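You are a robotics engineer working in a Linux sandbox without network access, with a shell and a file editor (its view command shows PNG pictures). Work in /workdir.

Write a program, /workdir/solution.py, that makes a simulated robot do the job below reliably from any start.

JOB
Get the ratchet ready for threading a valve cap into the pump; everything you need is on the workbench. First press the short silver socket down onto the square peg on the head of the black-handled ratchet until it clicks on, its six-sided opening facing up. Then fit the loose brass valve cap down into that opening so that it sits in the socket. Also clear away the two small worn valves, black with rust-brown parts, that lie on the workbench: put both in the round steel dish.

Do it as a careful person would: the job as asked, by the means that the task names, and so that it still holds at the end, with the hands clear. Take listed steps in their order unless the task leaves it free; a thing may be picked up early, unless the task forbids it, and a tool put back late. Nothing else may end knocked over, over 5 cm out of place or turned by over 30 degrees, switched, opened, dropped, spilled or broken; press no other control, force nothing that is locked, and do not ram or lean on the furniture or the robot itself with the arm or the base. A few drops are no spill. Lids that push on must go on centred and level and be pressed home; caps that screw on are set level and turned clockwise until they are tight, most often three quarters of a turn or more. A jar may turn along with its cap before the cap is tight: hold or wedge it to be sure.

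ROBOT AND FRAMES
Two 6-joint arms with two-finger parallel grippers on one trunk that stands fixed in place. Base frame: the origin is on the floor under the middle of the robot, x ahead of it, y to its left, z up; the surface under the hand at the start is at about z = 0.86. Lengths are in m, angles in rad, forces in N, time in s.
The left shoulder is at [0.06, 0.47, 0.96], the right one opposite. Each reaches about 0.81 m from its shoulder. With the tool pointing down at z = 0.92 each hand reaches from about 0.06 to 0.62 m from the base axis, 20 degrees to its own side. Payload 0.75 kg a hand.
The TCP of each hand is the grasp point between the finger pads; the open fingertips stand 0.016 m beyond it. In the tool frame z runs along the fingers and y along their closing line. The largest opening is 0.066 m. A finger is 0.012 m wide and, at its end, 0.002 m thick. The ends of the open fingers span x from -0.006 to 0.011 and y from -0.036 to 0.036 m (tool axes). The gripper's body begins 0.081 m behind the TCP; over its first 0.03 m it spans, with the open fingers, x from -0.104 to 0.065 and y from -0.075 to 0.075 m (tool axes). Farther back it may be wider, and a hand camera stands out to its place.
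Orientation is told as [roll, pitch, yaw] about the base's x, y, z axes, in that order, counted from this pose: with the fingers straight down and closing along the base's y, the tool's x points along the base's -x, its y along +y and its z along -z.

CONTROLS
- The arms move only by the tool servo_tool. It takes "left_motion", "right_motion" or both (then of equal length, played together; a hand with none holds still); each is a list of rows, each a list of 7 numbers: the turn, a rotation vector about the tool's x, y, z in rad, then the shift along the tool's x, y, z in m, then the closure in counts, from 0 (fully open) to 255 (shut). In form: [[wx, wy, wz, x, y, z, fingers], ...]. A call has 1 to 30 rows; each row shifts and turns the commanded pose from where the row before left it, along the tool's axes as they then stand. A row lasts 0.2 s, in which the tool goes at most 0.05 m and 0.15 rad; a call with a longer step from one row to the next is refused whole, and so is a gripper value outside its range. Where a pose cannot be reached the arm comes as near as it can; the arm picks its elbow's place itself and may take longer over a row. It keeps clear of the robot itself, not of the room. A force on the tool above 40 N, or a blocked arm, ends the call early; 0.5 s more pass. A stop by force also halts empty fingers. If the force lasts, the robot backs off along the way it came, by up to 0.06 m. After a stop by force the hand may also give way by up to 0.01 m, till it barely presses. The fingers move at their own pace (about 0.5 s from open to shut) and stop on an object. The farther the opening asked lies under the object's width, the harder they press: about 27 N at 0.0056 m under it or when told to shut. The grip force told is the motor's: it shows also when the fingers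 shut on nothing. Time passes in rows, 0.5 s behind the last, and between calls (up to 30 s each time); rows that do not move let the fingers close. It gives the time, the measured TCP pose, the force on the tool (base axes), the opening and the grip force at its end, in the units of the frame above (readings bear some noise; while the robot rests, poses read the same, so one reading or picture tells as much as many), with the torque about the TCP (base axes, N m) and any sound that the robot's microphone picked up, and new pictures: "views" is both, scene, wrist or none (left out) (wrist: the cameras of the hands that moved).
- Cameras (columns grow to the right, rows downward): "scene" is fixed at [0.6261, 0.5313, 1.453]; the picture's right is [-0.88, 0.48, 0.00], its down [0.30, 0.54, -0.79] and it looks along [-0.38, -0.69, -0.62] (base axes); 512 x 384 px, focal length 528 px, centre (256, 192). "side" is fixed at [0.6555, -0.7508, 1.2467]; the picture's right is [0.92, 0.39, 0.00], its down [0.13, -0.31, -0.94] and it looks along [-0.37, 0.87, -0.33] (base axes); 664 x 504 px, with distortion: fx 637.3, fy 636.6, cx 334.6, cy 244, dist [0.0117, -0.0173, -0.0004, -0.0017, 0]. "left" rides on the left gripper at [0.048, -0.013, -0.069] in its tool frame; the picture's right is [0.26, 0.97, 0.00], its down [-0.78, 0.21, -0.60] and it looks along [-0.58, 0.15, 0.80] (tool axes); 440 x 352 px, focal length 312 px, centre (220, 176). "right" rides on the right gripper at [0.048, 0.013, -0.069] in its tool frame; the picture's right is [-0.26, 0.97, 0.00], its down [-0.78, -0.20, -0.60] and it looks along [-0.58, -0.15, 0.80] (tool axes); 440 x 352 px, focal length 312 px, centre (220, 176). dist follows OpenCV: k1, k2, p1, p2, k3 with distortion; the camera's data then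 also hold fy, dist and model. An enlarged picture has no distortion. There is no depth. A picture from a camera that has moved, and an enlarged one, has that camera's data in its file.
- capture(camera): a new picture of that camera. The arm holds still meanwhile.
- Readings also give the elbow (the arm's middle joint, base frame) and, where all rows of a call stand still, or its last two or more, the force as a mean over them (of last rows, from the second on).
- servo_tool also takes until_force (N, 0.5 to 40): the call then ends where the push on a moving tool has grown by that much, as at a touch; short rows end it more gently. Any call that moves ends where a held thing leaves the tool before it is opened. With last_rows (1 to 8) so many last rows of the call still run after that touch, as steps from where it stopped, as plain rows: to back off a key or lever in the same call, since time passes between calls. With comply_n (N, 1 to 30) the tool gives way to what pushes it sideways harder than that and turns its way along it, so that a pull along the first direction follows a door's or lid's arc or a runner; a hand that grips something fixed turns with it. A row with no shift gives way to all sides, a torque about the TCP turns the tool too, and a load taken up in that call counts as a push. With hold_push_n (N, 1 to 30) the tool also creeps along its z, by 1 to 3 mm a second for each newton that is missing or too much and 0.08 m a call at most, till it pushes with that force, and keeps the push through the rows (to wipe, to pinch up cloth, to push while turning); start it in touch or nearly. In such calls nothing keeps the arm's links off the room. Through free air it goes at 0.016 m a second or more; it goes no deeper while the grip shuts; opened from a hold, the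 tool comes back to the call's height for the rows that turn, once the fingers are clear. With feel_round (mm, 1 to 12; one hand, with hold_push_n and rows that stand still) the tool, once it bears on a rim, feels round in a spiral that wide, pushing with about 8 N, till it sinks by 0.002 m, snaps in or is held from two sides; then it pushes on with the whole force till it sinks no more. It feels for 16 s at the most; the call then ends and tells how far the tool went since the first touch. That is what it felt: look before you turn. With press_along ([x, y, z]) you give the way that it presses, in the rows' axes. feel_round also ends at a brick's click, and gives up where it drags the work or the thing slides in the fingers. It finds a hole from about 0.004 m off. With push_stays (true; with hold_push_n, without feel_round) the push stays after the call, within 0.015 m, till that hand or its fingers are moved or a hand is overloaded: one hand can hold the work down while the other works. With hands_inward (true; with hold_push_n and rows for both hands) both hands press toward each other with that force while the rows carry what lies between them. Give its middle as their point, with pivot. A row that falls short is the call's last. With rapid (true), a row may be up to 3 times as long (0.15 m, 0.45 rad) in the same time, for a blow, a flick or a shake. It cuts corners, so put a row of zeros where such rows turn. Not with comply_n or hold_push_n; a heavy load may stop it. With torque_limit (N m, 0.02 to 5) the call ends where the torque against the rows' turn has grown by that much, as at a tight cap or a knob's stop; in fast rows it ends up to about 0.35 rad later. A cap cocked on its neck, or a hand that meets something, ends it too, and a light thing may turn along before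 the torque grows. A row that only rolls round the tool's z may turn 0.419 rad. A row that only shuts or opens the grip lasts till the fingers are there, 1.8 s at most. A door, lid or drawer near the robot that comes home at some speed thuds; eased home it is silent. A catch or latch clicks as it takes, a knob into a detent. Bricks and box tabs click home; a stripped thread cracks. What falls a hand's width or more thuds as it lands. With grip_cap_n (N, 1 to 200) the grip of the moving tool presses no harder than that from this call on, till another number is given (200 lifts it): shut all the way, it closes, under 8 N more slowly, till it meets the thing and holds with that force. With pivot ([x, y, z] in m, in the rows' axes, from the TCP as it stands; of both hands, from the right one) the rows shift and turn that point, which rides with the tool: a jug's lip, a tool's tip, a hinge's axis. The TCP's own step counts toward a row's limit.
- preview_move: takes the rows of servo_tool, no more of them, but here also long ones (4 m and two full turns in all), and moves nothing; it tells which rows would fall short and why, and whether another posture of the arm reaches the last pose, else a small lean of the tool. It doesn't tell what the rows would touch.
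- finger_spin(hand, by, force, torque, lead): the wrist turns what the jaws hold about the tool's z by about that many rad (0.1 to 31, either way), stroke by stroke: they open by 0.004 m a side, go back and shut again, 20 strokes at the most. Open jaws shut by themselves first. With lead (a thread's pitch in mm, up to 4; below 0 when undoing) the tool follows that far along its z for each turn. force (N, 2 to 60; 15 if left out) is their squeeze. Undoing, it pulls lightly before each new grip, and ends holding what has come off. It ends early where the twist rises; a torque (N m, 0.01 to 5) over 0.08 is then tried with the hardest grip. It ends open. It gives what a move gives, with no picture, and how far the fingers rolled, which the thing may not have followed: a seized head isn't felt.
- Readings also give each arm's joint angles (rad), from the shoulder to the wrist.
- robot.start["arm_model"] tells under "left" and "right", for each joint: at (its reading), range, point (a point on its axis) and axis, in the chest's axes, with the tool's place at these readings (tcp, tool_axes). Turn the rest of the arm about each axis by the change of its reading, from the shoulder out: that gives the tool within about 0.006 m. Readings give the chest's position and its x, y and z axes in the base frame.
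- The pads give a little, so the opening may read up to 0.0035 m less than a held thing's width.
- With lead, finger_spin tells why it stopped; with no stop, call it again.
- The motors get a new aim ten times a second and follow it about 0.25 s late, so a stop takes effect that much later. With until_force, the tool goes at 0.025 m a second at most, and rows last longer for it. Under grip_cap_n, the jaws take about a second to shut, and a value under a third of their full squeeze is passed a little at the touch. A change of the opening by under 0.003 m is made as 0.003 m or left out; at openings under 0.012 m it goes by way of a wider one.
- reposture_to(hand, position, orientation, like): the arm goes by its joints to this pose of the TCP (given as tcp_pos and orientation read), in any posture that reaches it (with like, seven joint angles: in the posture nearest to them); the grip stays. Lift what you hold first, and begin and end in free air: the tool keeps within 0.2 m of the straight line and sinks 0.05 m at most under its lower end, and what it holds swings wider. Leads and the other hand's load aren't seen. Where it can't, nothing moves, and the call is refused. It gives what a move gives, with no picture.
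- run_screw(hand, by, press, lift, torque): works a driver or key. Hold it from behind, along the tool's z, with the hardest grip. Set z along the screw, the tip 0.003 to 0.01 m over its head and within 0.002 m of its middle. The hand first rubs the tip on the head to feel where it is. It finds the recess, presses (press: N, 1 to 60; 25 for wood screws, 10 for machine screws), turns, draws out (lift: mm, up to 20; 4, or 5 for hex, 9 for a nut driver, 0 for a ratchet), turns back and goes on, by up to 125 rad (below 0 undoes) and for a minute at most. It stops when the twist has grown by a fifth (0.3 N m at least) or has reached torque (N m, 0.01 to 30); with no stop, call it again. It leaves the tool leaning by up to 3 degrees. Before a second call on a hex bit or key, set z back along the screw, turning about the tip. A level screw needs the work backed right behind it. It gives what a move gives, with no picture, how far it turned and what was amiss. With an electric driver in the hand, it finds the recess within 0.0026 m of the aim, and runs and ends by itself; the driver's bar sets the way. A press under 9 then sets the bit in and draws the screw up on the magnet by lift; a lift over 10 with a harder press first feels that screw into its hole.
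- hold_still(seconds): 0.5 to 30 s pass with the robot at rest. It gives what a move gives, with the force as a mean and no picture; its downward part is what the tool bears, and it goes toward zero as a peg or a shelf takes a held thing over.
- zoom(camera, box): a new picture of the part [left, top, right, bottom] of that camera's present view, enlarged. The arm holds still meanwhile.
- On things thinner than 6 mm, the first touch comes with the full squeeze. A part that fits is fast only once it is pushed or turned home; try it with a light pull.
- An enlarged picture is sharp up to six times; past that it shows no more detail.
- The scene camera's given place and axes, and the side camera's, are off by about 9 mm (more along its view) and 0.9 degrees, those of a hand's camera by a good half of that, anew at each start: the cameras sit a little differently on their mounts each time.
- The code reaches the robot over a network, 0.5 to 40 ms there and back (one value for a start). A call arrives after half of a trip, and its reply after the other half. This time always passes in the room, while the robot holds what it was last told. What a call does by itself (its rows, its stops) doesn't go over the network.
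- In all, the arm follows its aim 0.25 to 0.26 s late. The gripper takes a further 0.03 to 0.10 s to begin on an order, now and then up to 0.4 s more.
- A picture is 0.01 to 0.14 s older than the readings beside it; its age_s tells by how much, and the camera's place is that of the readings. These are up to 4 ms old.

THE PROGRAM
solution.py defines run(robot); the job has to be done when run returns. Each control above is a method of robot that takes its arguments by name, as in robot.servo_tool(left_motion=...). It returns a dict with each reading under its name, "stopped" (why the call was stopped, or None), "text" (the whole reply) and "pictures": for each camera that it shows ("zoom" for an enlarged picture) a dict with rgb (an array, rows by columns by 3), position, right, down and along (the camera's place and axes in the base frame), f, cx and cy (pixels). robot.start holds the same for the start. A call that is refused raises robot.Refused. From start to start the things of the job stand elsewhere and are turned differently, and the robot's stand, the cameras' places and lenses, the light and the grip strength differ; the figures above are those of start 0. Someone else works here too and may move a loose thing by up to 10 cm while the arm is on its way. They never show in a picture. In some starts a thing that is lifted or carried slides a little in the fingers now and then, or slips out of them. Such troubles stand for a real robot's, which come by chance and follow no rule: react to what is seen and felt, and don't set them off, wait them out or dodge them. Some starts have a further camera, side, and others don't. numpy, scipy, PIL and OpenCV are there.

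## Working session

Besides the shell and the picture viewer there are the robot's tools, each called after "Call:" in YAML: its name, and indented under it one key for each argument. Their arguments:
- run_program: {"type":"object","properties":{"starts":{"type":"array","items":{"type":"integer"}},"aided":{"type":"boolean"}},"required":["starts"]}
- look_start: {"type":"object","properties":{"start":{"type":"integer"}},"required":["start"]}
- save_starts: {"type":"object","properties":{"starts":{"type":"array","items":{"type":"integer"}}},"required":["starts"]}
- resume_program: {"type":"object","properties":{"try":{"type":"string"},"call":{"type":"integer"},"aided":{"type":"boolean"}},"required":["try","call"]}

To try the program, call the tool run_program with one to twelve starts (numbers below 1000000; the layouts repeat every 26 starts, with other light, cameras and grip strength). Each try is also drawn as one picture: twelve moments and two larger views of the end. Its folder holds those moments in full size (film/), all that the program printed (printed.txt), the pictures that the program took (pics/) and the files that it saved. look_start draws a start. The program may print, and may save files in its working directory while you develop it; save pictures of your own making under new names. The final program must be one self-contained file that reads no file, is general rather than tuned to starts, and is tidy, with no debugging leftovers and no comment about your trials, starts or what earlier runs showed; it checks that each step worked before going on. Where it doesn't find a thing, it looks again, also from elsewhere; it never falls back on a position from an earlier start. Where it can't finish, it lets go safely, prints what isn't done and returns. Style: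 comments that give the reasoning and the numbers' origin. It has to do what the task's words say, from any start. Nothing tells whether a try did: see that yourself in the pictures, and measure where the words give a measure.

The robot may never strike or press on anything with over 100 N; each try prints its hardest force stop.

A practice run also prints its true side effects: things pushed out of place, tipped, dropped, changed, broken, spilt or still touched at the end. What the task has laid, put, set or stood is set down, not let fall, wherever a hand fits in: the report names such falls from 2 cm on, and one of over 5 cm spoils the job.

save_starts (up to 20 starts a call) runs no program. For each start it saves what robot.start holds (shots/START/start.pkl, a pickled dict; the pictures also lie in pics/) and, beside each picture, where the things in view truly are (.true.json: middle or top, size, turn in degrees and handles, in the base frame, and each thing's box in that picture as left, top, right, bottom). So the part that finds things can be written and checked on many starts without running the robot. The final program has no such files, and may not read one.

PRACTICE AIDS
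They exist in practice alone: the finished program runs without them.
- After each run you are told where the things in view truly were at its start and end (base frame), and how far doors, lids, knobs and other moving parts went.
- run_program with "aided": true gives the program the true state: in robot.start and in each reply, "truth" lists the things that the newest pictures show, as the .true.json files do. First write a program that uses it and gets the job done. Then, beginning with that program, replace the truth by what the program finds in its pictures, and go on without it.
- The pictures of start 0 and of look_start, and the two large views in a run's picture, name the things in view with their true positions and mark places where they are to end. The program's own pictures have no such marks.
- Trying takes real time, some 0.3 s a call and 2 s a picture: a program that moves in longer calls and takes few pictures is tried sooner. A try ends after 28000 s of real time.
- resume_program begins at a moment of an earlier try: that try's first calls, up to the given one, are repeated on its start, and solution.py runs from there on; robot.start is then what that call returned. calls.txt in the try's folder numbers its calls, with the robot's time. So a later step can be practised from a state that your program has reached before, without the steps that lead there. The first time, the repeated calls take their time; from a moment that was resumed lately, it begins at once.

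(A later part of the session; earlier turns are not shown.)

```bash
cd /workdir && cat p4_see.py
```

```text
# ---------------------------------------------------------------- the shapes, as measured in the pictures

BRASS = (4, 0, -4)      # against the mat, brass has a log ratio of red to blue of 0.25 to 0.7
CHROME = (0, 0, 1.25)   # and the highlights of chrome are lighter by 0.4 to 0.9


def head_shape(in_view):
    """The ratchet's head, from the foot of a socket that is on it."""
    return Shape(in_view).marking(0.0155, -0.002).body(0.0164, -0.0135, -0.004, rims=[0])


def socket_shape(mounted=False, opening=True, in_view=0.8):
    """Mounted, it has the ratchet's head under it; without the opening it fits whether or not the cap is in."""
    shape = head_shape(in_view) if mounted else Shape().tone(0.0144, 0.032, CHROME, 85).tone(0.01, 0.018, CHROME, 85)
    shape.body(0.0122, 0, 0.007, rims=[0]).body(0.0122, 0.007, 0.012, flare=0.0028).body(0.015, 0.012, 0.027)
    shape.body(0.015, 0.030, 0.032, flare=-0.0006, rims=[1]).cores.pop()    # this core would hide the opening
    if not opening:
        return shape
    shape.marking(0.0136, 0.032, 6, spacing=0.001)
    shape.marking(0.0122, 0, face=-UP, spacing=0.003).marking(0.0068, 0, 4, face=-UP)
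    for corner in np.arange(6) * np.pi / 3:         # the walls of the opening, as far down as they are always seen
        top, beside = 0.0131 * heading(np.array([corner, corner + np.pi / 3])) + 0.031 * UP
        shape.line(top - 0.004 * UP, top, -heading(corner), UP, shape.BOTH, spacing=0.001)
        shape.line(top, beside, -heading(corner + np.pi / 6), UP, shape.BOTH)
    return shape


def cap_shape(head_only=False):
    shape = Shape().body(0.0127, 0.0171, 0.0241, 6).marking(0.0112, 0.025).marking(0.0051, 0.025)
    shape.body(0.0121, 0.0159, 0.0171, rims=[0]).tone(0.0105, 0.02, BRASS, 80)    # the top may glare white
    if not head_only:
        shape.body(0.0063, 0, 0.007, rims=[0]).body(0.0099, 0.007, 0.0143, rims=[0])
        shape.marking(0.0063, 0, face=-UP)
    for flat in (np.arange(6) + 0.5) * np.pi / 3:   # the chamfer draws an arch along the top of each flat
        for corner in (flat - np.pi / 6, flat + np.pi / 6):
            shape.line(0.0127 * heading(corner) + 0.0241 * UP, 0.011 * heading(flat) + 0.025 * UP,
                       heading(flat), UP + 0.7 * heading(flat), spacing=0.001)
    return shape


def valve_shape():
    shape = Shape().body(0.0075, 0, 0.0032, rims=[0]).body(0.0081, 0.0032, 0.0075, rims=[0])
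    shape.marking(0.0048, 0.018).marking(0.0017, 0.018).marking(0.0042, 0, face=-UP).tone(0.005, 0.004, BRASS, 75)
    for rib in np.arange(4) * np.pi / 2:
        out = heading(rib)
        for side in (heading(rib - np.pi / 2), heading(rib + np.pi / 2)):
            low, knee, top = (radius * out + 0.00135 * side + z * UP
                              for radius, z in ((0.0077, 0.0075), (0.0077, 0.0145), (0.0048, 0.0175)))
            shape.line(low, knee, out, out + side / 2, spacing=0.001)
            shape.line(knee, top, out + 0.6 * UP, out + 0.6 * UP, spacing=0.001)
    return shape


def peg_shape(in_view=0.8):
    """The square peg and the dark disc it stands on."""
    lower, upper = (Shape.corners(0.00627, z, 4) for z in (SEAT, PEG_TOP))
    shape = Shape(in_view).marking(0.01175, SEAT)
    # A valve has much the same outline, but no chrome round it: that is 0.7 or more lighter than the disc.
    shape.tone(0.0135, SEAT, (0, 0, 1.5)).tone(0.009, SEAT, (0, 0, -1.5))
    for k in range(4):
        face, before = heading((k + 1) * np.pi / 2), heading(k * np.pi / 2)
        shape.line(lower[k], upper[k], face, before, spacing=0.001)
        shape.line(upper[k], upper[k + 1], face, UP, spacing=0.0007)
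        shape.line(lower[k], lower[k + 1], face, face, spacing=0.002)
    return shape


def dish_shape(close=False):
    """The rim; from close above, where only a third of it shows past the fingers, the floor's edge as well."""
    shape = Shape(0.3 if close else 0.8).marking(DISH_RADIUS, DISH_HEIGHT, spacing=0.004)
    return shape.marking(0.063, DISH_FLOOR, spacing=0.004) if close else shape


def fingers_shape(opening):
    """The edges of both fingers that the hand's camera sees, those of the three-cornered hole in each among them."""
    shape = Shape()
    for side in (-1, 1):
        at = partial(finger_point, opening, side)
        edges = [(at(0, -0.8), at(0, 0.8), 0.0008), (at(0.001, -1), at(0.035, -1), 0.002),
                 (at(0.01, 1), at(0.028, 1), 0.002), (at(0.001, 1, True), at(0.018, 1, True), 0.0015)]
        for slope in (0.195, -0.351):
            start, end = (np.r_[slope * back - 0.0011, at(0.0178 + back, 0)[1:]] for back in (0.001, 0.016))
            edges.append((start, end, 0.0012))
        for start, end, spacing in edges:
            shape.line(start, end, -UP, -UP, spacing=spacing)
    return shape


SHAPES = {"socket": socket_shape(), "cap": cap_shape(), "valve": valve_shape(), "peg": peg_shape(), "dish": dish_shape()}
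MOUNTED, MOUNTED_OUTSIDE = socket_shape(mounted=True), socket_shape(mounted=True, opening=False)
CAP_HEAD, DISH_CLOSE = cap_shape(head_only=True), dish_shape(close=True)
HALF_HIDDEN = {"peg": peg_shape(0.4), "socket": socket_shape(mounted=True, in_view=0.4)}
# The least score of a fit that is believed; true fits mostly reach 0.45 to 0.75.
SURE = {"socket": 0.38, "cap": 0.42, "valve": 0.5, "peg": 0.48, "dish": 0.34}

# How far a fit may stray, along and about the base's axes. The hand's camera is up to 6 degrees off its reading.
STANDING = [0.02, 0.02, 0.005, 0.05, 0.05, 0.3]
TIPPED = [0.02, 0.02, 0.005, 0.2, 0.2, 0.3]
IN_HAND = [0.004, 0.004, 0.004, 0.15, 0.15, 0.15]
TRIM = [0.002, 0.002, 0.002, 0.01, 0.01, 0.01]
HEIGHTS = (-0.007, 0.0, 0.007)      # guesses that, with the slack of a fit, cover HEIGHT_DOUBT


def locate(view, near, radius, any_yaw=False, shape=None):
    """Measure a thing anew whose place is known to within the radius."""
    period = KINDS[near.kind].period if near.kind in KINDS else np.pi / 2
    guesses = [replace(near, foot=near.foot + lift * UP, axes=near.axes @ turn(part * period * UP))
               for part in ((0, 0.25, -0.25, 0.5) if any_yaw else (0,)) for lift in HEIGHTS]
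    fit = search(view, shape or SHAPES[near.kind], guesses, radius, STANDING if near.tilt < 0.15 else TIPPED)
    show('locate', view, fit, near, shape)  #D
    return fit


def confirmed(fit):
    """The fit of a thing that has to be there for the work to go on."""
    if fit.score < SURE[fit.kind]:
        raise Setback(f"the {fit.kind} is not where it was")
    return fit


def identify(view, kind, place):
    """Measure a loose part near the place, which may be standing, lying on its side or upside down."""
    spins = [turn(part * KINDS[kind].period * UP) for part in (0, 0.25, 0.5, 0.75)]
    rests = [(spins, HEIGHTS, STANDING, 0.04),      # standing is by far the likeliest, so it gets a head start
             ([turn([np.pi, 0, 0]) @ spin for spin in spins], HEIGHTS, STANDING, 0.0)]
    rests += [([turn(yaw * UP) @ turn([0, tilt, 0]) @ spin for yaw in YAWS for spin in spins[::2]], (0.0,), TIPPED, 0.0)
              for tilt in KINDS[kind].lying]
    fits = []
    for poses, lifts, slack, head_start in rests:
        guesses = [Thing(kind, place, axes).resting(place + lift * UP) for axes in poses for lift in lifts]
        fit = search(view, SHAPES[kind], guesses, 0.018, slack)
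        detail = len(SHAPES[kind].outline(view, fit.axes, fit.foot)[0])     # a sparse outline fits by chance more easily
        fits.append(((fit.score + head_start) * detail ** 0.25, fit))
    return max(fits, key=lambda entry: entry[0])[1]


def read_head(hand, foot):
    """What is on the ratchet's head: the bare peg, the socket and the cap in that, each None where it is not seen."""
    peg = hand.sight(Thing("peg", foot), 0.04, any_yaw=True)
    if peg.score > SURE["peg"]:
        return peg, None, None
    socket = hand.sight(Thing("socket", foot + SEAT * UP), 0.04, shape=MOUNTED_OUTSIDE)
    if socket.score < SURE["socket"]:
        return None, None, None
    rim = socket.at(KINDS["socket"].height)
    if not CAP_HEAD.likeness(hand.view, socket.axes, rim - SOCKET_DEPTH * socket.axis)[0]:
        return None, locate(hand.view, socket, 0.004, any_yaw=True, shape=MOUNTED), None
    view = hand.close_up(replace(socket, foot=socket.at(0.015)), 0.008)

    def cap_at(depth, tilt):
        guesses = [Thing("cap", rim - depth * socket.axis, turn(tilt * heading(way)) @ socket.axes @ turn(yaw * UP))
                   for way in YAWS[::4] for yaw in YAWS[:4]]
        return search(view, CAP_HEAD, guesses, 0.004 + 0.01 * tilt, [0.002, 0.002, 0.002, 0.07, 0.07, 0.3])

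    cap = cap_at(SOCKET_DEPTH - 0.001, 0.05)
    show('cap_on', view, cap, socket, CAP_HEAD)  #D
    if cap.score < SURE["cap"]:     # it may be cocked, caught on the rim or lying across it
        cap = likeliest([cap, cap_at(0.012, 0.3), cap_at(0.007, 0.15), cap_at(0.007, 0.5), identify(view, "cap", rim)])
        show('cap_on', view, cap, socket, CAP_HEAD)  #D
    return None, socket, cap


def stage_of(socket, cap):
    """How far the work on the ratchet is. A cap caught on the socket's rim by its shoulder is only 7 mm deep."""
    if not (socket and cap):
        return "socket on" if socket else "bare"
    depth = (socket.at(KINDS["socket"].height) - cap.foot) @ socket.axis
    log('  cap depth', mm(depth), 'tilt', round(np.degrees(angle_between(cap.axis, socket.axis))))  #D
    return "cap in" if depth > 0.012 and angle_between(cap.axis, socket.axis) < 0.25 else "cap caught"


def engraving_votes(view, socket):
    """For each of the socket's six flats, how much this view speaks for the size being engraved over it.

    The engraving is a bright band 78 degrees wide, 19 to 24 mm up, and is centred over a side of the square hole.
    """
    around = np.radians(np.arange(0, 360, 4))
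    outward = heading(around) @ socket.axes.T
    heights = np.array([0.0155, 0.0165, 0.0255, 0.0265, 0.0195, 0.0205, 0.0215, 0.0225])
    points = socket.foot + heights[:, None, None] * socket.axis + 0.015 * outward
    sight = view.eye - points[-1]
    seen = ((sight * outward).sum(1) > 0.25 * np.linalg.norm(sight, axis=1)) & view.shows(view.pixels(points)).all(0)
    level = np.log(sample(view.rgb, view.pixels(points)).mean(2) + 10)
    # Unlike a highlight, the band is brighter than what lies both above and below it.
    ridge = level[4:].mean(0) - np.maximum(level[:2].mean(0), level[2:4].mean(0))
    votes = (ridge / 0.1).clip(0, 1) - 0.2
    return np.array([votes[seen & (np.abs(nearest(around - flat, 0, 2 * np.pi)) < 0.62)].sum()
                     for flat in (np.arange(6) + 0.5) * np.pi / 3])


def valves_in(view, dish):
    """The valves in the dish: dark spots on its shiny floor, with a hint of brass that the glare has left them."""
    floor = np.mgrid[-70:71, -70:71, 0:1].reshape(3, 141, 141).T / 1000 + dish.at(DISH_FLOOR)   # a point to the millimetre
    pixels = view.pixels(floor + KINDS["valve"].glint * UP)
    red, _, blue = cv2.split(sample(view.tone_map, pixels))
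    darkness = cv2.morphologyEx(blue, cv2.MORPH_BLACKHAT, cv2.getStructuringElement(cv2.MORPH_ELLIPSE, (29, 29)))
    inside = view.shows(pixels) & (np.linalg.norm(floor - dish.at(DISH_FLOOR), axis=2) < 0.058)
    dark = cv2.morphologyEx(((darkness > 0.4) & inside).astype(np.uint8), cv2.MORPH_CLOSE, np.ones((7, 7), np.uint8))
    count, labels = cv2.connectedComponents(cv2.morphologyEx(dark, cv2.MORPH_OPEN, np.ones((5, 5), np.uint8)))
    spots = [labels == label for label in range(1, count)]
    yellow = red - blue - np.median((red - blue)[inside])
    # A valve covers 200 square millimetres or more, and its brass is 0.3 or more redder than the floor.
    return [Thing("valve", floor[spot].mean(0)) for spot in spots if spot.sum() > 100 and np.percentile(yellow[spot], 90) > 0.15]


# ---------------------------------------------------------------- spotting things by colour

class Chart:
    """A view redrawn as seen from straight above, sorted into brass, bright steel and black against the grey mat."""

    CELL = 0.002
    AREA = np.array([[0.24, -0.42], [0.585, 0.42]])     # from the bench's front edge to the washer, as far as both arms reach
    MARGIN = 0.03
    LEVEL = BENCH + 0.018

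    def __init__(self, view):
        self.view = view
        xs, ys = (np.arange(low - self.MARGIN, high + self.MARGIN, self.CELL) for low, high in self.AREA.T)
        self.places = np.dstack([*np.meshgrid(xs, ys, indexing="ij"), np.full((len(xs), len(ys)), self.LEVEL)])
        pixels, rays = view.pixels(self.places), self.places - view.eye
        steep = -rays[..., 2] > 0.4 * np.linalg.norm(rays, axis=-1)     # a flatter view smears things too much
        self.known = view.shows(pixels) & steep & (view.depth(self.places) > 0.02)
        self.inside = self.known & np.all(np.abs(self.places[..., :2] - self.AREA.mean(0)) < np.ptp(self.AREA, axis=0) / 2, -1)
        level = sample(view.tone_map, pixels)       # taken once more relative to the mat, now without the surroundings
        mat = np.median(level[self.inside], axis=0) if self.inside.any() else 0
        red, green, blue = np.moveaxis(level - mat, -1, 0)
        yellow = ((red - blue - 0.15) / 0.25).clip(0, 1) * ((green - blue - 0.8 * (red - green)) / 0.05).clip(0, 1)
        self.brass = yellow * self.known
        self.warmth = self.brass * (red - green)    # brass is about 0.12 redder than it is green, yellow plastic 0.02
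        self.bright = ((blue - 0.35) / 0.35).clip(0, 1) * (1 - yellow) * self.known
        self.black = ((-0.2 - blue) / 0.3).clip(0, 1) * (1 - yellow) * self.known

    def mean(self, feature, outer, inner=0.0):
        """The mean of a feature over a disc or ring round each cell."""
        cells = np.arange(-int(outer / self.CELL), int(outer / self.CELL) + 1) * self.CELL
        radius = np.hypot(*np.meshgrid(cells, cells))
        ring = ((radius <= outer) & (radius >= inner)).astype(np.float32)
        return cv2.filter2D(feature.astype(np.float32), -1, ring / ring.sum(), borderType=cv2.BORDER_CONSTANT)

    def peaks(self, score, apart, least):
        """The cells where a score is highest within the given distance."""
        score = cv2.GaussianBlur(score.astype(np.float32), (0, 0), 1.5)
        size = 2 * int(apart / self.CELL) + 1
        highest = cv2.dilate(score, cv2.getStructuringElement(cv2.MORPH_ELLIPSE, (size, size)))
        return [tuple(cell) for cell in np.argwhere((score >= highest) & (score > least) & self.inside)]

    def lead(self, kind, cell, height, score, yaw=0.0):
        """A thing standing on the bench, such that its part at this height shows at the cell."""
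        ray = self.places[cell] - self.view.eye
        place = self.view.eye + ray * (BENCH + height - self.view.eye[2]) / ray[2]
        return Thing(kind, np.r_[place[:2], BENCH], turn(yaw * UP), float(score))

    def ratchets(self):
        """The likeliest place for a bright head and shank with a black handle behind and bare mat on both sides."""
        shank, handle = np.arange(0.04, 0.125, 0.02), np.arange(0.145, 0.22, 0.018)
        pad = int(RATCHET_LENGTH / self.CELL) + 2
        # Half of the handle is gloss, so half black counts in full.
        bright, black, bare = (np.pad(cv2.GaussianBlur(feature.astype(np.float32), (0, 0), 1), pad)
                               for feature in (self.bright, 0.4 + 1.2 * self.black, self.known - self.bright))
        parts = [(bright, 1, [(-0.011, 0), (0, -0.01), (0, 0.01), (0.02, -0.007), (0.02, 0.007)]),
                 (bare, 1, 0.028 * heading(np.radians(np.arange(90, 271, 30)))[:, :2]),
                 (bright, 3, [(along, 0) for along in shank]),
                 (bare, 3, [(along, across) for along in shank[1:] for across in (-0.016, 0.016)]),
                 (black, 1, [(along, across) for along in handle for across in (-0.005, 0.005)])]
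        cells = np.argwhere(self.inside & (self.mean(self.bright, 0.014) > 0.4))
        leads = []
        for yaw in np.radians(np.arange(0, 360, 3)) if len(cells) else ():
            score = 1.0
            for feature, power, probes in parts:
                steps = np.round(np.array(probes) @ turn(yaw * UP)[:2, :2].T / self.CELL).astype(int) + pad
                score *= np.mean([feature[tuple((cells + step).T)] for step in steps], axis=0).clip(0, 1) ** power
            leads.append(self.lead("ratchet", tuple(cells[score.argmax()]), 0.02, score.max(), yaw))
        return [likeliest(leads)] if leads else []

    def dishes(self):
        """Wide bright patches, scored by how well the dish's rim fits them."""
        score = self.mean(self.bright, 0.07) - self.mean(self.bright, 0.1, 0.088)
        return [locate(self.view, self.lead("dish", cell, 0.028, 0), 0.03) for cell in self.peaks(score, 0.05, 0.3)]

    def parts(self, fixtures):
        """Likely sockets, caps and valves, apart from the glare of the ratchet and the dish."""
        clear = np.ones(self.known.shape, bool)
        for thing in fixtures:
            clear &= self.outside(thing)
        bright = self.bright * clear
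        brass, lit = self.mean(self.brass, 0.012), self.mean(np.maximum(self.brass, bright), 0.012)
        whole, black, warmth = self.mean(self.known, 0.018), self.mean(self.black, 0.012), self.mean(self.warmth, 0.012)
        leads = []
        for cell in self.peaks(self.mean(self.brass, 0.008) * (0.5 + lit), 0.016, 0.03):
            hue = np.clip((warmth[cell] / brass[cell] - 0.03) / 0.04, 0, 1)
            if lit[cell] > 0.5:
                leads.append(self.lead("cap", cell, KINDS["cap"].glint, hue * lit[cell] * min(1, 3 * brass[cell])))
            elif whole[cell] > 0.9:     # a sliver of the cap at the edge of the view would pass for a valve
                leads.append(self.lead("valve", cell, KINDS["valve"].glint, hue * min(1, 4 * brass[cell] + black[cell])))
        patches = cv2.morphologyEx((bright > 0.4).astype(np.uint8), cv2.MORPH_CLOSE, np.ones((3, 3), np.uint8))
        for patch in cv2.findContours(patches, cv2.RETR_EXTERNAL, cv2.CHAIN_APPROX_SIMPLE)[0]:
            (column, row), sides, _ = cv2.minAreaRect(patch)
            cell = round(row), round(column)
            if 0.014 < min(sides) * self.CELL and max(sides) * self.CELL < 0.052 and self.inside[cell]:
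                fill = min(1, cv2.contourArea(patch) * self.CELL ** 2 / (np.pi * 0.013 ** 2))
                leads.append(self.lead("socket", cell, KINDS["socket"].glint, fill * whole[cell] ** 4 - 3 * brass[cell]))
        return [lead for lead in leads if lead.score > 0.1]

    def outside(self, thing):
        """The cells that do not show the ratchet or the dish."""
        shown = np.zeros(self.known.shape, bool)
        for height in (0.005, 0.02, 0.032) if thing.kind == "ratchet" else (0.0, 0.02, DISH_HEIGHT):
            rays = self.places - self.view.eye
            points = (self.view.eye + rays * (BENCH + height - self.view.eye[2]) / rays[..., 2:]).reshape(-1, 3)
            gap = thing.extent(points)[0] if thing.kind == "ratchet" else np.hypot(*(points - thing.foot)[:, :2].T) - DISH_RADIUS
            shown |= gap.reshape(shown.shape) < 0.002
        return ~shown


# ---------------------------------------------------------------- hands

class Hand(Arm):
    """An arm with its camera and what it holds."""

    DETAIL = 3000       # pixels to the metre at which outlines are fitted

    def __init__(self, robot, name):
        super().__init__(robot, name)
        self.camera = None          # a picture with its camera's place in the tool frame
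        self.fingers_seen = None    # the fingers' pose in the tool frame, going by that place
        self.view = None            # the last close-up
        self.held = None            # in the tool frame

    def picture(self, box=None):
        """A picture is older than the pose that comes with it, so the soft arm is first left to come to rest."""
        if not self.at_rest:
            self.read(self.robot.hold_still(seconds=0.5))
            self.at_rest = True
        reply = self.listen(self.robot.zoom(camera=self.name, box=box) if box else self.robot.capture(camera=self.name))
        keep(self, reply)  #D
        return reply["pictures"]["zoom" if box else self.name]

    def calibrate(self, pictures):
        """Find how the camera sits on its mount, from where it sees the open fingers.

        The pictures, the last of them from the present pose, are averaged: the fingers stay and the rest fades.
        """
        last = pictures[-1]
        self.camera = {**last, **{name: last[name] @ self.axes for name in ("right", "down", "along")},
                       "position": (last["position"] - self.tcp) @ self.axes,
                       "rgb": np.exp(np.mean([np.log(picture["rgb"] + 10.0) for picture in pictures], axis=0)) - 10}
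        view = View(self.camera)
        guesses = [Thing("fingers", view.axes[2] * depth) for depth in np.arange(-0.018, 0.02, 0.003)]
        fit = search(view, fingers_shape(self.opening), guesses, 0.016, [0.02] * 3 + [0.008] * 3, view.axes[2])
        log('calib', self.name, mm(fit.foot), round(fit.score, 2))  #D
        if self.fingers_seen is None or fit.score > self.fingers_seen.score:
            self.fingers_seen = fit

    def view_of(self, picture, tcp, axes, focal=np.inf, masks_load=True):
        """The view of a picture taken at this pose, with the camera placed so that it sees the fingers where they are."""
        rotation = axes @ self.fingers_seen.axes.T @ axes.T
        view = View(picture, rotation, tcp - rotation @ (tcp + axes @ self.fingers_seen.foot), focal)
        for side in (-1, 1):
            view.block(finger_points(self.opening, side, 0.052) @ axes.T + tcp)
        if self.held and masks_load:
            view.block(self.held.moved(axes, tcp).hull())
        return view

    def outlook(self):
        """What a picture would take in, in the tool frame."""
        return self.view_of(self.camera, np.zeros(3), np.eye(3))

    def look(self):
        return self.view_of(self.picture(), self.tcp, self.axes)

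    def close_up(self, thing, doubt, masks_load=True):
        """An enlarged view of a thing whose place is in so much doubt: that is sharper, and glares less."""
        outlook, middle = self.outlook(), (thing.middle - self.tcp) @ self.axes
        size, depth = np.array(outlook.blocked.shape[::-1]), max(outlook.depth(middle), 0.05)
        half = size / 2 * min(1, 2 * (0.024 + doubt) * outlook.focal / depth / size[1])    # no part is over 48 mm across
        centre = np.clip(outlook.pixels(middle), half, size - half)
        picture = self.picture(np.r_[centre - half, centre + half].round(2).clip(0, [*size, *size]).tolist())
        DATA[-1]['depth'] = depth  #D
        self.view = self.view_of(picture, self.tcp, self.axes, self.DETAIL * depth, masks_load)
        return self.view

    def sight(self, near, doubt, any_yaw=False, shape=None):
        """Measure a thing: first find it, then have it fill the picture, so that the exposure suits its glare."""
        if doubt > 0.006:
            near = locate(self.close_up(near, doubt), near, doubt, any_yaw, shape)
            if near.score < 0.15:
                return near
        return locate(self.close_up(near, 0.003), near, 0.006, any_yaw, shape)

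    def measure_load(self):
        """Fit the load near its last pose; unless that is plainly right, wherever it may have slid, and then close in."""
        if self.held.kind == "valve":       # too little of a valve shows between the fingers
            return
        # Degrees about the tool's x, about the fingers' closing line and about the load's own axis; mm along the view.
        narrow = [-6, 0, 6], [-10, 0, 10], [0], [-4, 0, 4]
        wide = [-12, 0, 12], range(-90, 91, 15), [-20, 0, 20], [-4, 4]
        hold, fit = self.tcp + self.axes @ HOLD, replace(self.load, score=0.0)
        for spread, doubt in (narrow, 0.003), (wide, 0.018), (narrow, 0.003), (narrow, 0.003):
            view, guesses = self.close_up(fit, doubt, masks_load=False), []
            for roll, pitch, spin, depth in product(*spread):
                rotation = turn(self.axes @ np.radians([roll, pitch, 0])) @ turn(np.radians(spin) * fit.axis)
                guesses.append(fit.moved(rotation, hold - rotation @ hold + depth / 1000 * view.axes[2]))
            stay = refine(view, SHAPES[fit.kind], fit, fit, TRIM)
            other = search(view, SHAPES[fit.kind], guesses, max(doubt, 0.008), IN_HAND, view.axes[2])
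            fit = other if other.score > stay.score + 0.03 else stay
            if fit.score > 0.5 and spread is narrow:
                break
            show('load?', view, fit, self.load)  #D
        show('load', view, fit, self.load)  #D
        self.load = fit if fit.score > SURE[fit.kind] else replace(self.load, score=0.0)

    @property
    def load(self):
        """What the hand holds, in the base frame."""
        return self.held.moved(self.axes, self.tcp)

    @load.setter
    def load(self, thing):
        self.held = thing.seen_from(self.tcp, self.axes)

    def release(self):
        self.ease()
        kind, self.held = self.held.kind, None
        self.fingers(KINDS[kind].width + RELEASE)
```

```bash
cd /workdir && cat p5_bench.py d2_dev.py
```

```text
# ---------------------------------------------------------------- looking round the bench

class Bench:
    """What is known of the things on the bench, and the moves and looks that keep it up to date."""

    # Posts (x, y to the hand's own side, inward yaw) from which the two hands together see the whole bench.
    # A hand waits at the last one, out of the other's way.
    POSTS = [(0.32, 0.20, 1.4), (0.27, 0.12, 0.0), (0.27, 0.29, 0.0)]
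    EYE = np.array([0.048, 0.0, -0.069])    # the camera's place in the tool frame
    GAZE = np.array([-0.05, 0.0, 0.095])    # a spot in the tool frame that shows between the open fingers, 0.19 m away

    def __init__(self, robot):
        self.hands = [Hand(robot, "left"), Hand(robot, "right")]
        self.ratchet = self.dish = None
        self.peg = self.socket = self.cap = None    # the bare peg, the socket on it and the cap on that, if seen so
        self.stored = []                            # the valves in the dish
        self.leads = []                             # what may be loose parts
        self.looks = []                             # where leads have been looked at, and from where
        self.surveys = 0

    def things(self, *but):
        known = [self.ratchet, self.dish, self.socket, self.cap, *self.stored, *(t for t in self.leads if t.score > 0.3)]
        return [thing for thing in known if thing and thing not in but]

    def move(self, hand, tcp, axes):
        """Go to a pose. A load is carried low, and round what is tall: if it slips out, it does not fall far."""
        outline = np.vstack([hand_points(hand.opening), *([hand.held.hull()] if hand.held else [])])
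        margin, step, bows = (0.01, 0.025, (0, 0.06, -0.06)) if hand.held else (0.025, 0.04, (0,))
        near, far = min(0.28, hand.tcp[0], tcp[0]), max(0.46, hand.tcp[0], tcp[0])     # the bench's edge and the washer
        choices = []
        for bow in bows:
            route = hand.route(tcp, axes, step, bow * heading(bearing(tcp - hand.tcp) + np.pi / 2))
            points = np.vstack([outline @ turned.T + at * [1, 1, 0] for at, turned in route])
            tops = np.full(len(points), BENCH + PEG_TOP)        # clears any loose part, seen or not
            for thing in self.things():
                aside, top = thing.extent(points)
                tops[aside < margin + 0.01] = tops[aside < margin + 0.01].clip(top + 0.01)
            height = (tops - points[:, 2]).max() + margin
            if not bow or all(near - 0.001 < at[0] < far + 0.001 and hand.stretch(np.r_[at[:2], height], turned) < 0.595
                              for at, turned in route):
                choices.append((max(height, hand.tcp[2], tcp[2]) + 0.1 * abs(bow), route, height))
        log('   move', [mm(c[0] - BENCH) for c in choices]) if hand.held else None  #D
        hand.travel(*min(choices, key=lambda choice: choice[0])[1:])

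    def post(self, hand, x, y, yaw):
        tcp = np.array([x, -hand.mirror * y, BENCH + 0.27])
        if np.linalg.norm(hand.tcp - tcp) > 0.015:
            self.move(hand, tcp, hand_axes(hand.mirror * yaw, -0.1))
        if hand.closure:
            hand.fingers(FULL_OPENING)

    def park(self, but=None):
        for hand in self.hands:
            if hand is not but:
                self.post(hand, *self.POSTS[-1])

    def survey(self):
        """Look over the whole bench, each time from somewhat different places."""
        nudge = 0.035 * min(self.surveys, 1) * heading(2.4 * self.surveys)
        self.surveys += 1
        charts = []
        for hand in self.hands:
            self.park(but=hand)
            shots = []
            for post in self.POSTS:
                self.post(hand, *(post + nudge))
                shots.append((hand.picture(), hand.tcp, hand.axes))
            hand.calibrate([picture for picture, _, _ in shots])
            charts += [Chart(hand.view_of(*shot)) for shot in shots]
        fixtures, self.leads = [], []
        for chart in charts:
            found = [t for t in chart.ratchets() if t.score > 0.15] + [t for t in chart.dishes() if t.score > SURE["dish"]]
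            fixtures += found
            self.leads += chart.parts(found)
        self.ratchet = likeliest(t for t in fixtures if t.kind == "ratchet") or self.ratchet
        self.dish = likeliest(t for t in fixtures if t.kind == "dish") or self.dish
        log('survey', *[brief(t) for t in [self.ratchet, self.dish] + sorted(self.leads, key=lambda t: -t.score)[:8] if t])  #D

    def inspect(self, place, earlier=(), distance=1.0, leans=(-0.1, 0.1, 0.3)):
        """Bring a hand's camera close to a place, with nothing in the way and on another side than the earlier eyes."""
        screens = [thing for thing in self.things() if span(thing.foot, place) > 0.03]

        def cost(way):
            eye = way.tcp + way.axes @ self.EYE
            sight = np.linspace(place + 0.005 * UP, eye, 24)
            hidden = any(np.any((aside < 0.01) & (sight[:, 2] < top + 0.01)) for aside, top in (t.extent(sight) for t in screens))
            turns = [nearest(bearing(eye - place) - bearing(other - place), 0, 2 * np.pi) for other in earlier[-2:]]
            return way.cost + 30 * hidden + sum((max(0.0, 2.1 - abs(angle)) / 0.35) ** 2 for angle in turns)

        ways = ways_to(self.hands, place + 0.02 * UP, YAWS, leans, FULL_OPENING, self.things(), distance * self.GAZE)
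        if not ways:
            raise Setback("a place cannot be looked at from close by")
        way = min(ways, key=cost)
        log('inspect', mm(place), way_text(way))  #D
        self.park(but=way.hand)
        self.move(way.hand, way.tcp, way.axes)
        if way.hand.closure:
            way.hand.fingers(FULL_OPENING)
        return way.hand

    def notice(self, view, place):
        """Put what a close look shows at the place instead of the older leads there; farther out it counts for less."""
        seen = Chart(view).parts([thing for thing in (self.ratchet, self.dish) if thing])
        fresh = [lead if span(lead.foot, place) < 0.06 else replace(lead, score=lead.score / 2) for lead in seen]
        self.leads = [lead for lead in self.leads if span(lead.foot, place) > 0.03] + fresh
        log('  notice', *[brief(t) for t in fresh])  #D
        return fresh

    def in_dish(self, thing):
        return self.dish is not None and span(thing.foot, self.dish.foot) < DISH_RADIUS - 0.005

    def is_loose(self, thing):
        on_ratchet = self.ratchet is not None and self.ratchet.extent(thing.middle[None])[0][0] < 0.004
        return not on_ratchet and not self.in_dish(thing)

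    def find(self, kind):
        """Look closely at the leads, the likeliest first and twice at the most, until one proves to be a loose part."""
        first = len(self.looks)

        def eyes_on(lead, since=0):
            return [eye for place, eye in self.looks[since:] if span(place, lead.foot) < 0.04]

        def promise(lead):      # from afar, a cap on its side and a valve can be taken for each other
            return lead.score * (1.0 if lead.kind == kind else 0.1 * ({lead.kind, kind} == {"cap", "valve"}))

        for _ in range(6):
            leads = [lead for lead in self.leads if promise(lead) and self.is_loose(lead) and len(eyes_on(lead, first)) < 2]
            if not leads:
                break
            place = (lead := max(leads, key=promise)).foot
            hand = self.inspect(place, eyes_on(lead))
            view = hand.look()
            self.looks.append((place, view.eye))
            near = likeliest(t for t in self.notice(view, place) if t.kind == kind and self.is_loose(t) and span(t.foot, place) < 0.06)
            if not near:
                continue
            part = identify(hand.close_up(near, 0.015), kind, near.foot)
            show('identify', view, part, near)  #D
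            part = hand.sight(part, 0.003, any_yaw=True)
            if part.score > SURE[kind] and self.is_loose(part):
                self.leads = [lead for lead in self.leads if span(lead.foot, part.middle) > (0.035 if lead.kind == kind else 0.02)]
                return part, hand.view
        raise Setback(f"no loose {kind} is to be seen")

    def examine_ratchet(self):
        """See what is on the ratchet's head. Anything but what was left there has to be seen from two sides."""
        if not self.ratchet:
            raise Setback("the ratchet is not to be seen")
        eyes, stages = [], [stage_of(self.socket, self.cap)]
        while len(eyes) < 4:
            hand = self.inspect(self.ratchet.foot + 0.015 * UP, eyes)
            peg, socket, cap = read_head(hand, self.ratchet.foot)
            eyes.append(hand.view.eye)
            if peg or socket:
                self.ratchet = replace(self.ratchet, foot=np.r_[(peg or socket).foot[:2], BENCH])
                stages.append(stage_of(socket, cap))
                if stages[-1] in stages[:-1]:
                    self.peg, self.socket, self.cap = peg, socket, cap
                    return stages[-1]
        raise Setback("the head of the ratchet cannot be made out")

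    def examine_dish(self):
        """Measure the dish and count the valves in it."""
        if not self.dish:
            raise Setback("the dish is not to be seen")
        view = self.inspect(self.dish.foot, distance=1.8, leans=(-0.1, 0.05)).look()      # steeply, to see past its wall
        self.dish = confirmed(locate(view, self.dish, 0.045))
        self.stored = valves_in(view, self.dish)
        log('  stored', *[brief(t) for t in self.stored])  #D



import builtins, pickle, time, traceback
_LOG=open('log.txt','w')
NOW={'clock':0,'truth':None}
def log(*a): builtins.print('%5.0f'%NOW['clock'],*a,file=_LOG,flush=True)
np.set_printoptions(legacy='1.25',suppress=True,linewidth=200)
def mm(v): return (np.array(v)*1e3).round(1)
NM={'socket':'wrench socket','cap':'brass valve cap','valve':'worn valve','dish':'steel parts dish','peg':'ratchet wrench drive','ratchet':'ratchet wrench drive'}
DATA=[]
def brief(t): return '%s(%.0f,%.0f,%.0f t%.0f y%.0f s%.2f)'%(t.kind,*t.foot[:2]*1e3,(t.foot[2]-BENCH)*1e3,np.degrees(t.tilt),np.degrees(t.yaw),t.score)
def way_text(w): return w and '[%s yaw %.0f lean %.0f cost %.1f]'%(w.hand.name,np.degrees(bearing(w.axes[:,1])-np.pi/2),np.degrees(lean_of(w.axes)),w.cost)
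def keep(hand,reply):
    NOW['truth']=reply.get('truth');p=dict(reply['pictures'].get('zoom') or reply['pictures'][hand.name])
    DATA.append(dict(tag='',arm=hand.name,pic=p,tcp=hand.tcp,axes=hand.axes,opening=hand.opening,truth=reply.get('truth'),clock=NOW['clock'],fits=[],hand=hand,held=hand.held and (hand.held.kind,hand.held.foot,hand.held.axes)))
    DATA[-1]['seen']=hand.fingers_seen and (hand.fingers_seen.foot,hand.fingers_seen.axes)
def true(kind,near):
    l=[t for t in NOW['truth'] or [] if t['name']==NM[kind]]
    return min(l,key=lambda t:span(t['centre'],near),default=None)
def show(tag,view,fit,prior,shape=None):
    if fit.kind=='dish' and shape is None and fit.score<0.3: return
    t=true(fit.kind,fit.foot);x=''
    if t:
        c=np.array(t['centre']);m=fit.middle if fit.kind in KINDS else fit.at(0.027 if fit.kind=='peg' else 0.021)
        x='| off true %s tilt %s'%(mm(m-c).round(),t.get('tilt'))
    log('   #%d'%(len(DATA)-1),tag,brief(fit),'d',mm(fit.foot-prior.foot),x)
    DATA[-1]['fits'].append((tag,fit.kind,fit.foot,fit.axes,fit.score,prior.foot,prior.axes,'head' if shape is CAP_HEAD else 'on' if shape is HALF_HIDDEN['socket'] else 'out' if shape is MOUNTED_OUTSIDE else 'on' if shape is MOUNTED else 'close' if shape is DISH_CLOSE else None))
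def trace(tag,hand,target,top,outward):
    U=heading(bearing(hand.axes[:,1])-np.pi/2 if target.kind!='peg' else outward);M=np.array([U,np.cross(UP,U),UP]).T;R=turn(np.cross(target.axis,UP));x=''
    e=1e3*(R@(hand.load.foot-target.at(top)))@M
    NOW['truth']=NOW.get('last');a,b=true(hand.held.kind,hand.tcp),true(target.kind,hand.tcp)
    if a and b:
        d=1e3*(np.array(a['centre'])-KINDS[hand.held.kind].height/2*(R@hand.load.axis)-np.array(b['centre'])-(0.0055 if target.kind=='peg' else 0.016)*UP)@M
        x='| true %.0f %.0f %.0f tilt %s yaw %.0f'%(*d,a.get('tilt'),nearest(a['yaw']-(5.5+b['now']+(true('wrench',hand.tcp) or {'yaw':-90})['yaw']+90 if target.kind=='peg' else b['yaw']),0,90 if target.kind=='peg' else 60))
        if tag=='hover':
            f=lambda t:'(%.1f %.1f %.1f)'%tuple(1e3*(R@(hand.load.foot-t.at(top)))@M-d)
            x+=' ERR '+target.kind+' '+' '.join(f(t) for t in NOW['sightings'])+' final '+f(target)
    log('    ',tag,'%.1f %.1f %.1f'%tuple(e),x)
NM['wrench']='ratchet wrench'
_read=Arm.read
def read(self,reply):
    NOW['clock']=reply['clock'];NOW['last']=reply.get('truth')
    if 'heard' in reply['text']: log('     HEARD',reply['text'][reply['text'].index('heard'):][:60].split('\n')[0])
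    _read(self,reply)
Arm.read=read
_run=run
def run(robot):
    try: _run(robot)
    except Exception:
        log(traceback.format_exc()[-900:]);print('CRASH')
    log('END cpu %.0f'%time.process_time())
    for d in DATA:
        h=d.pop('hand');d['pic']['png']=cv2.imencode('.png',d['pic'].pop('rgb'))[1]
        if not d['seen']: d['seen']=(h.fingers_seen.foot,h.fingers_seen.axes)
    pickle.dump(DATA,open('data.pkl','wb'))
```

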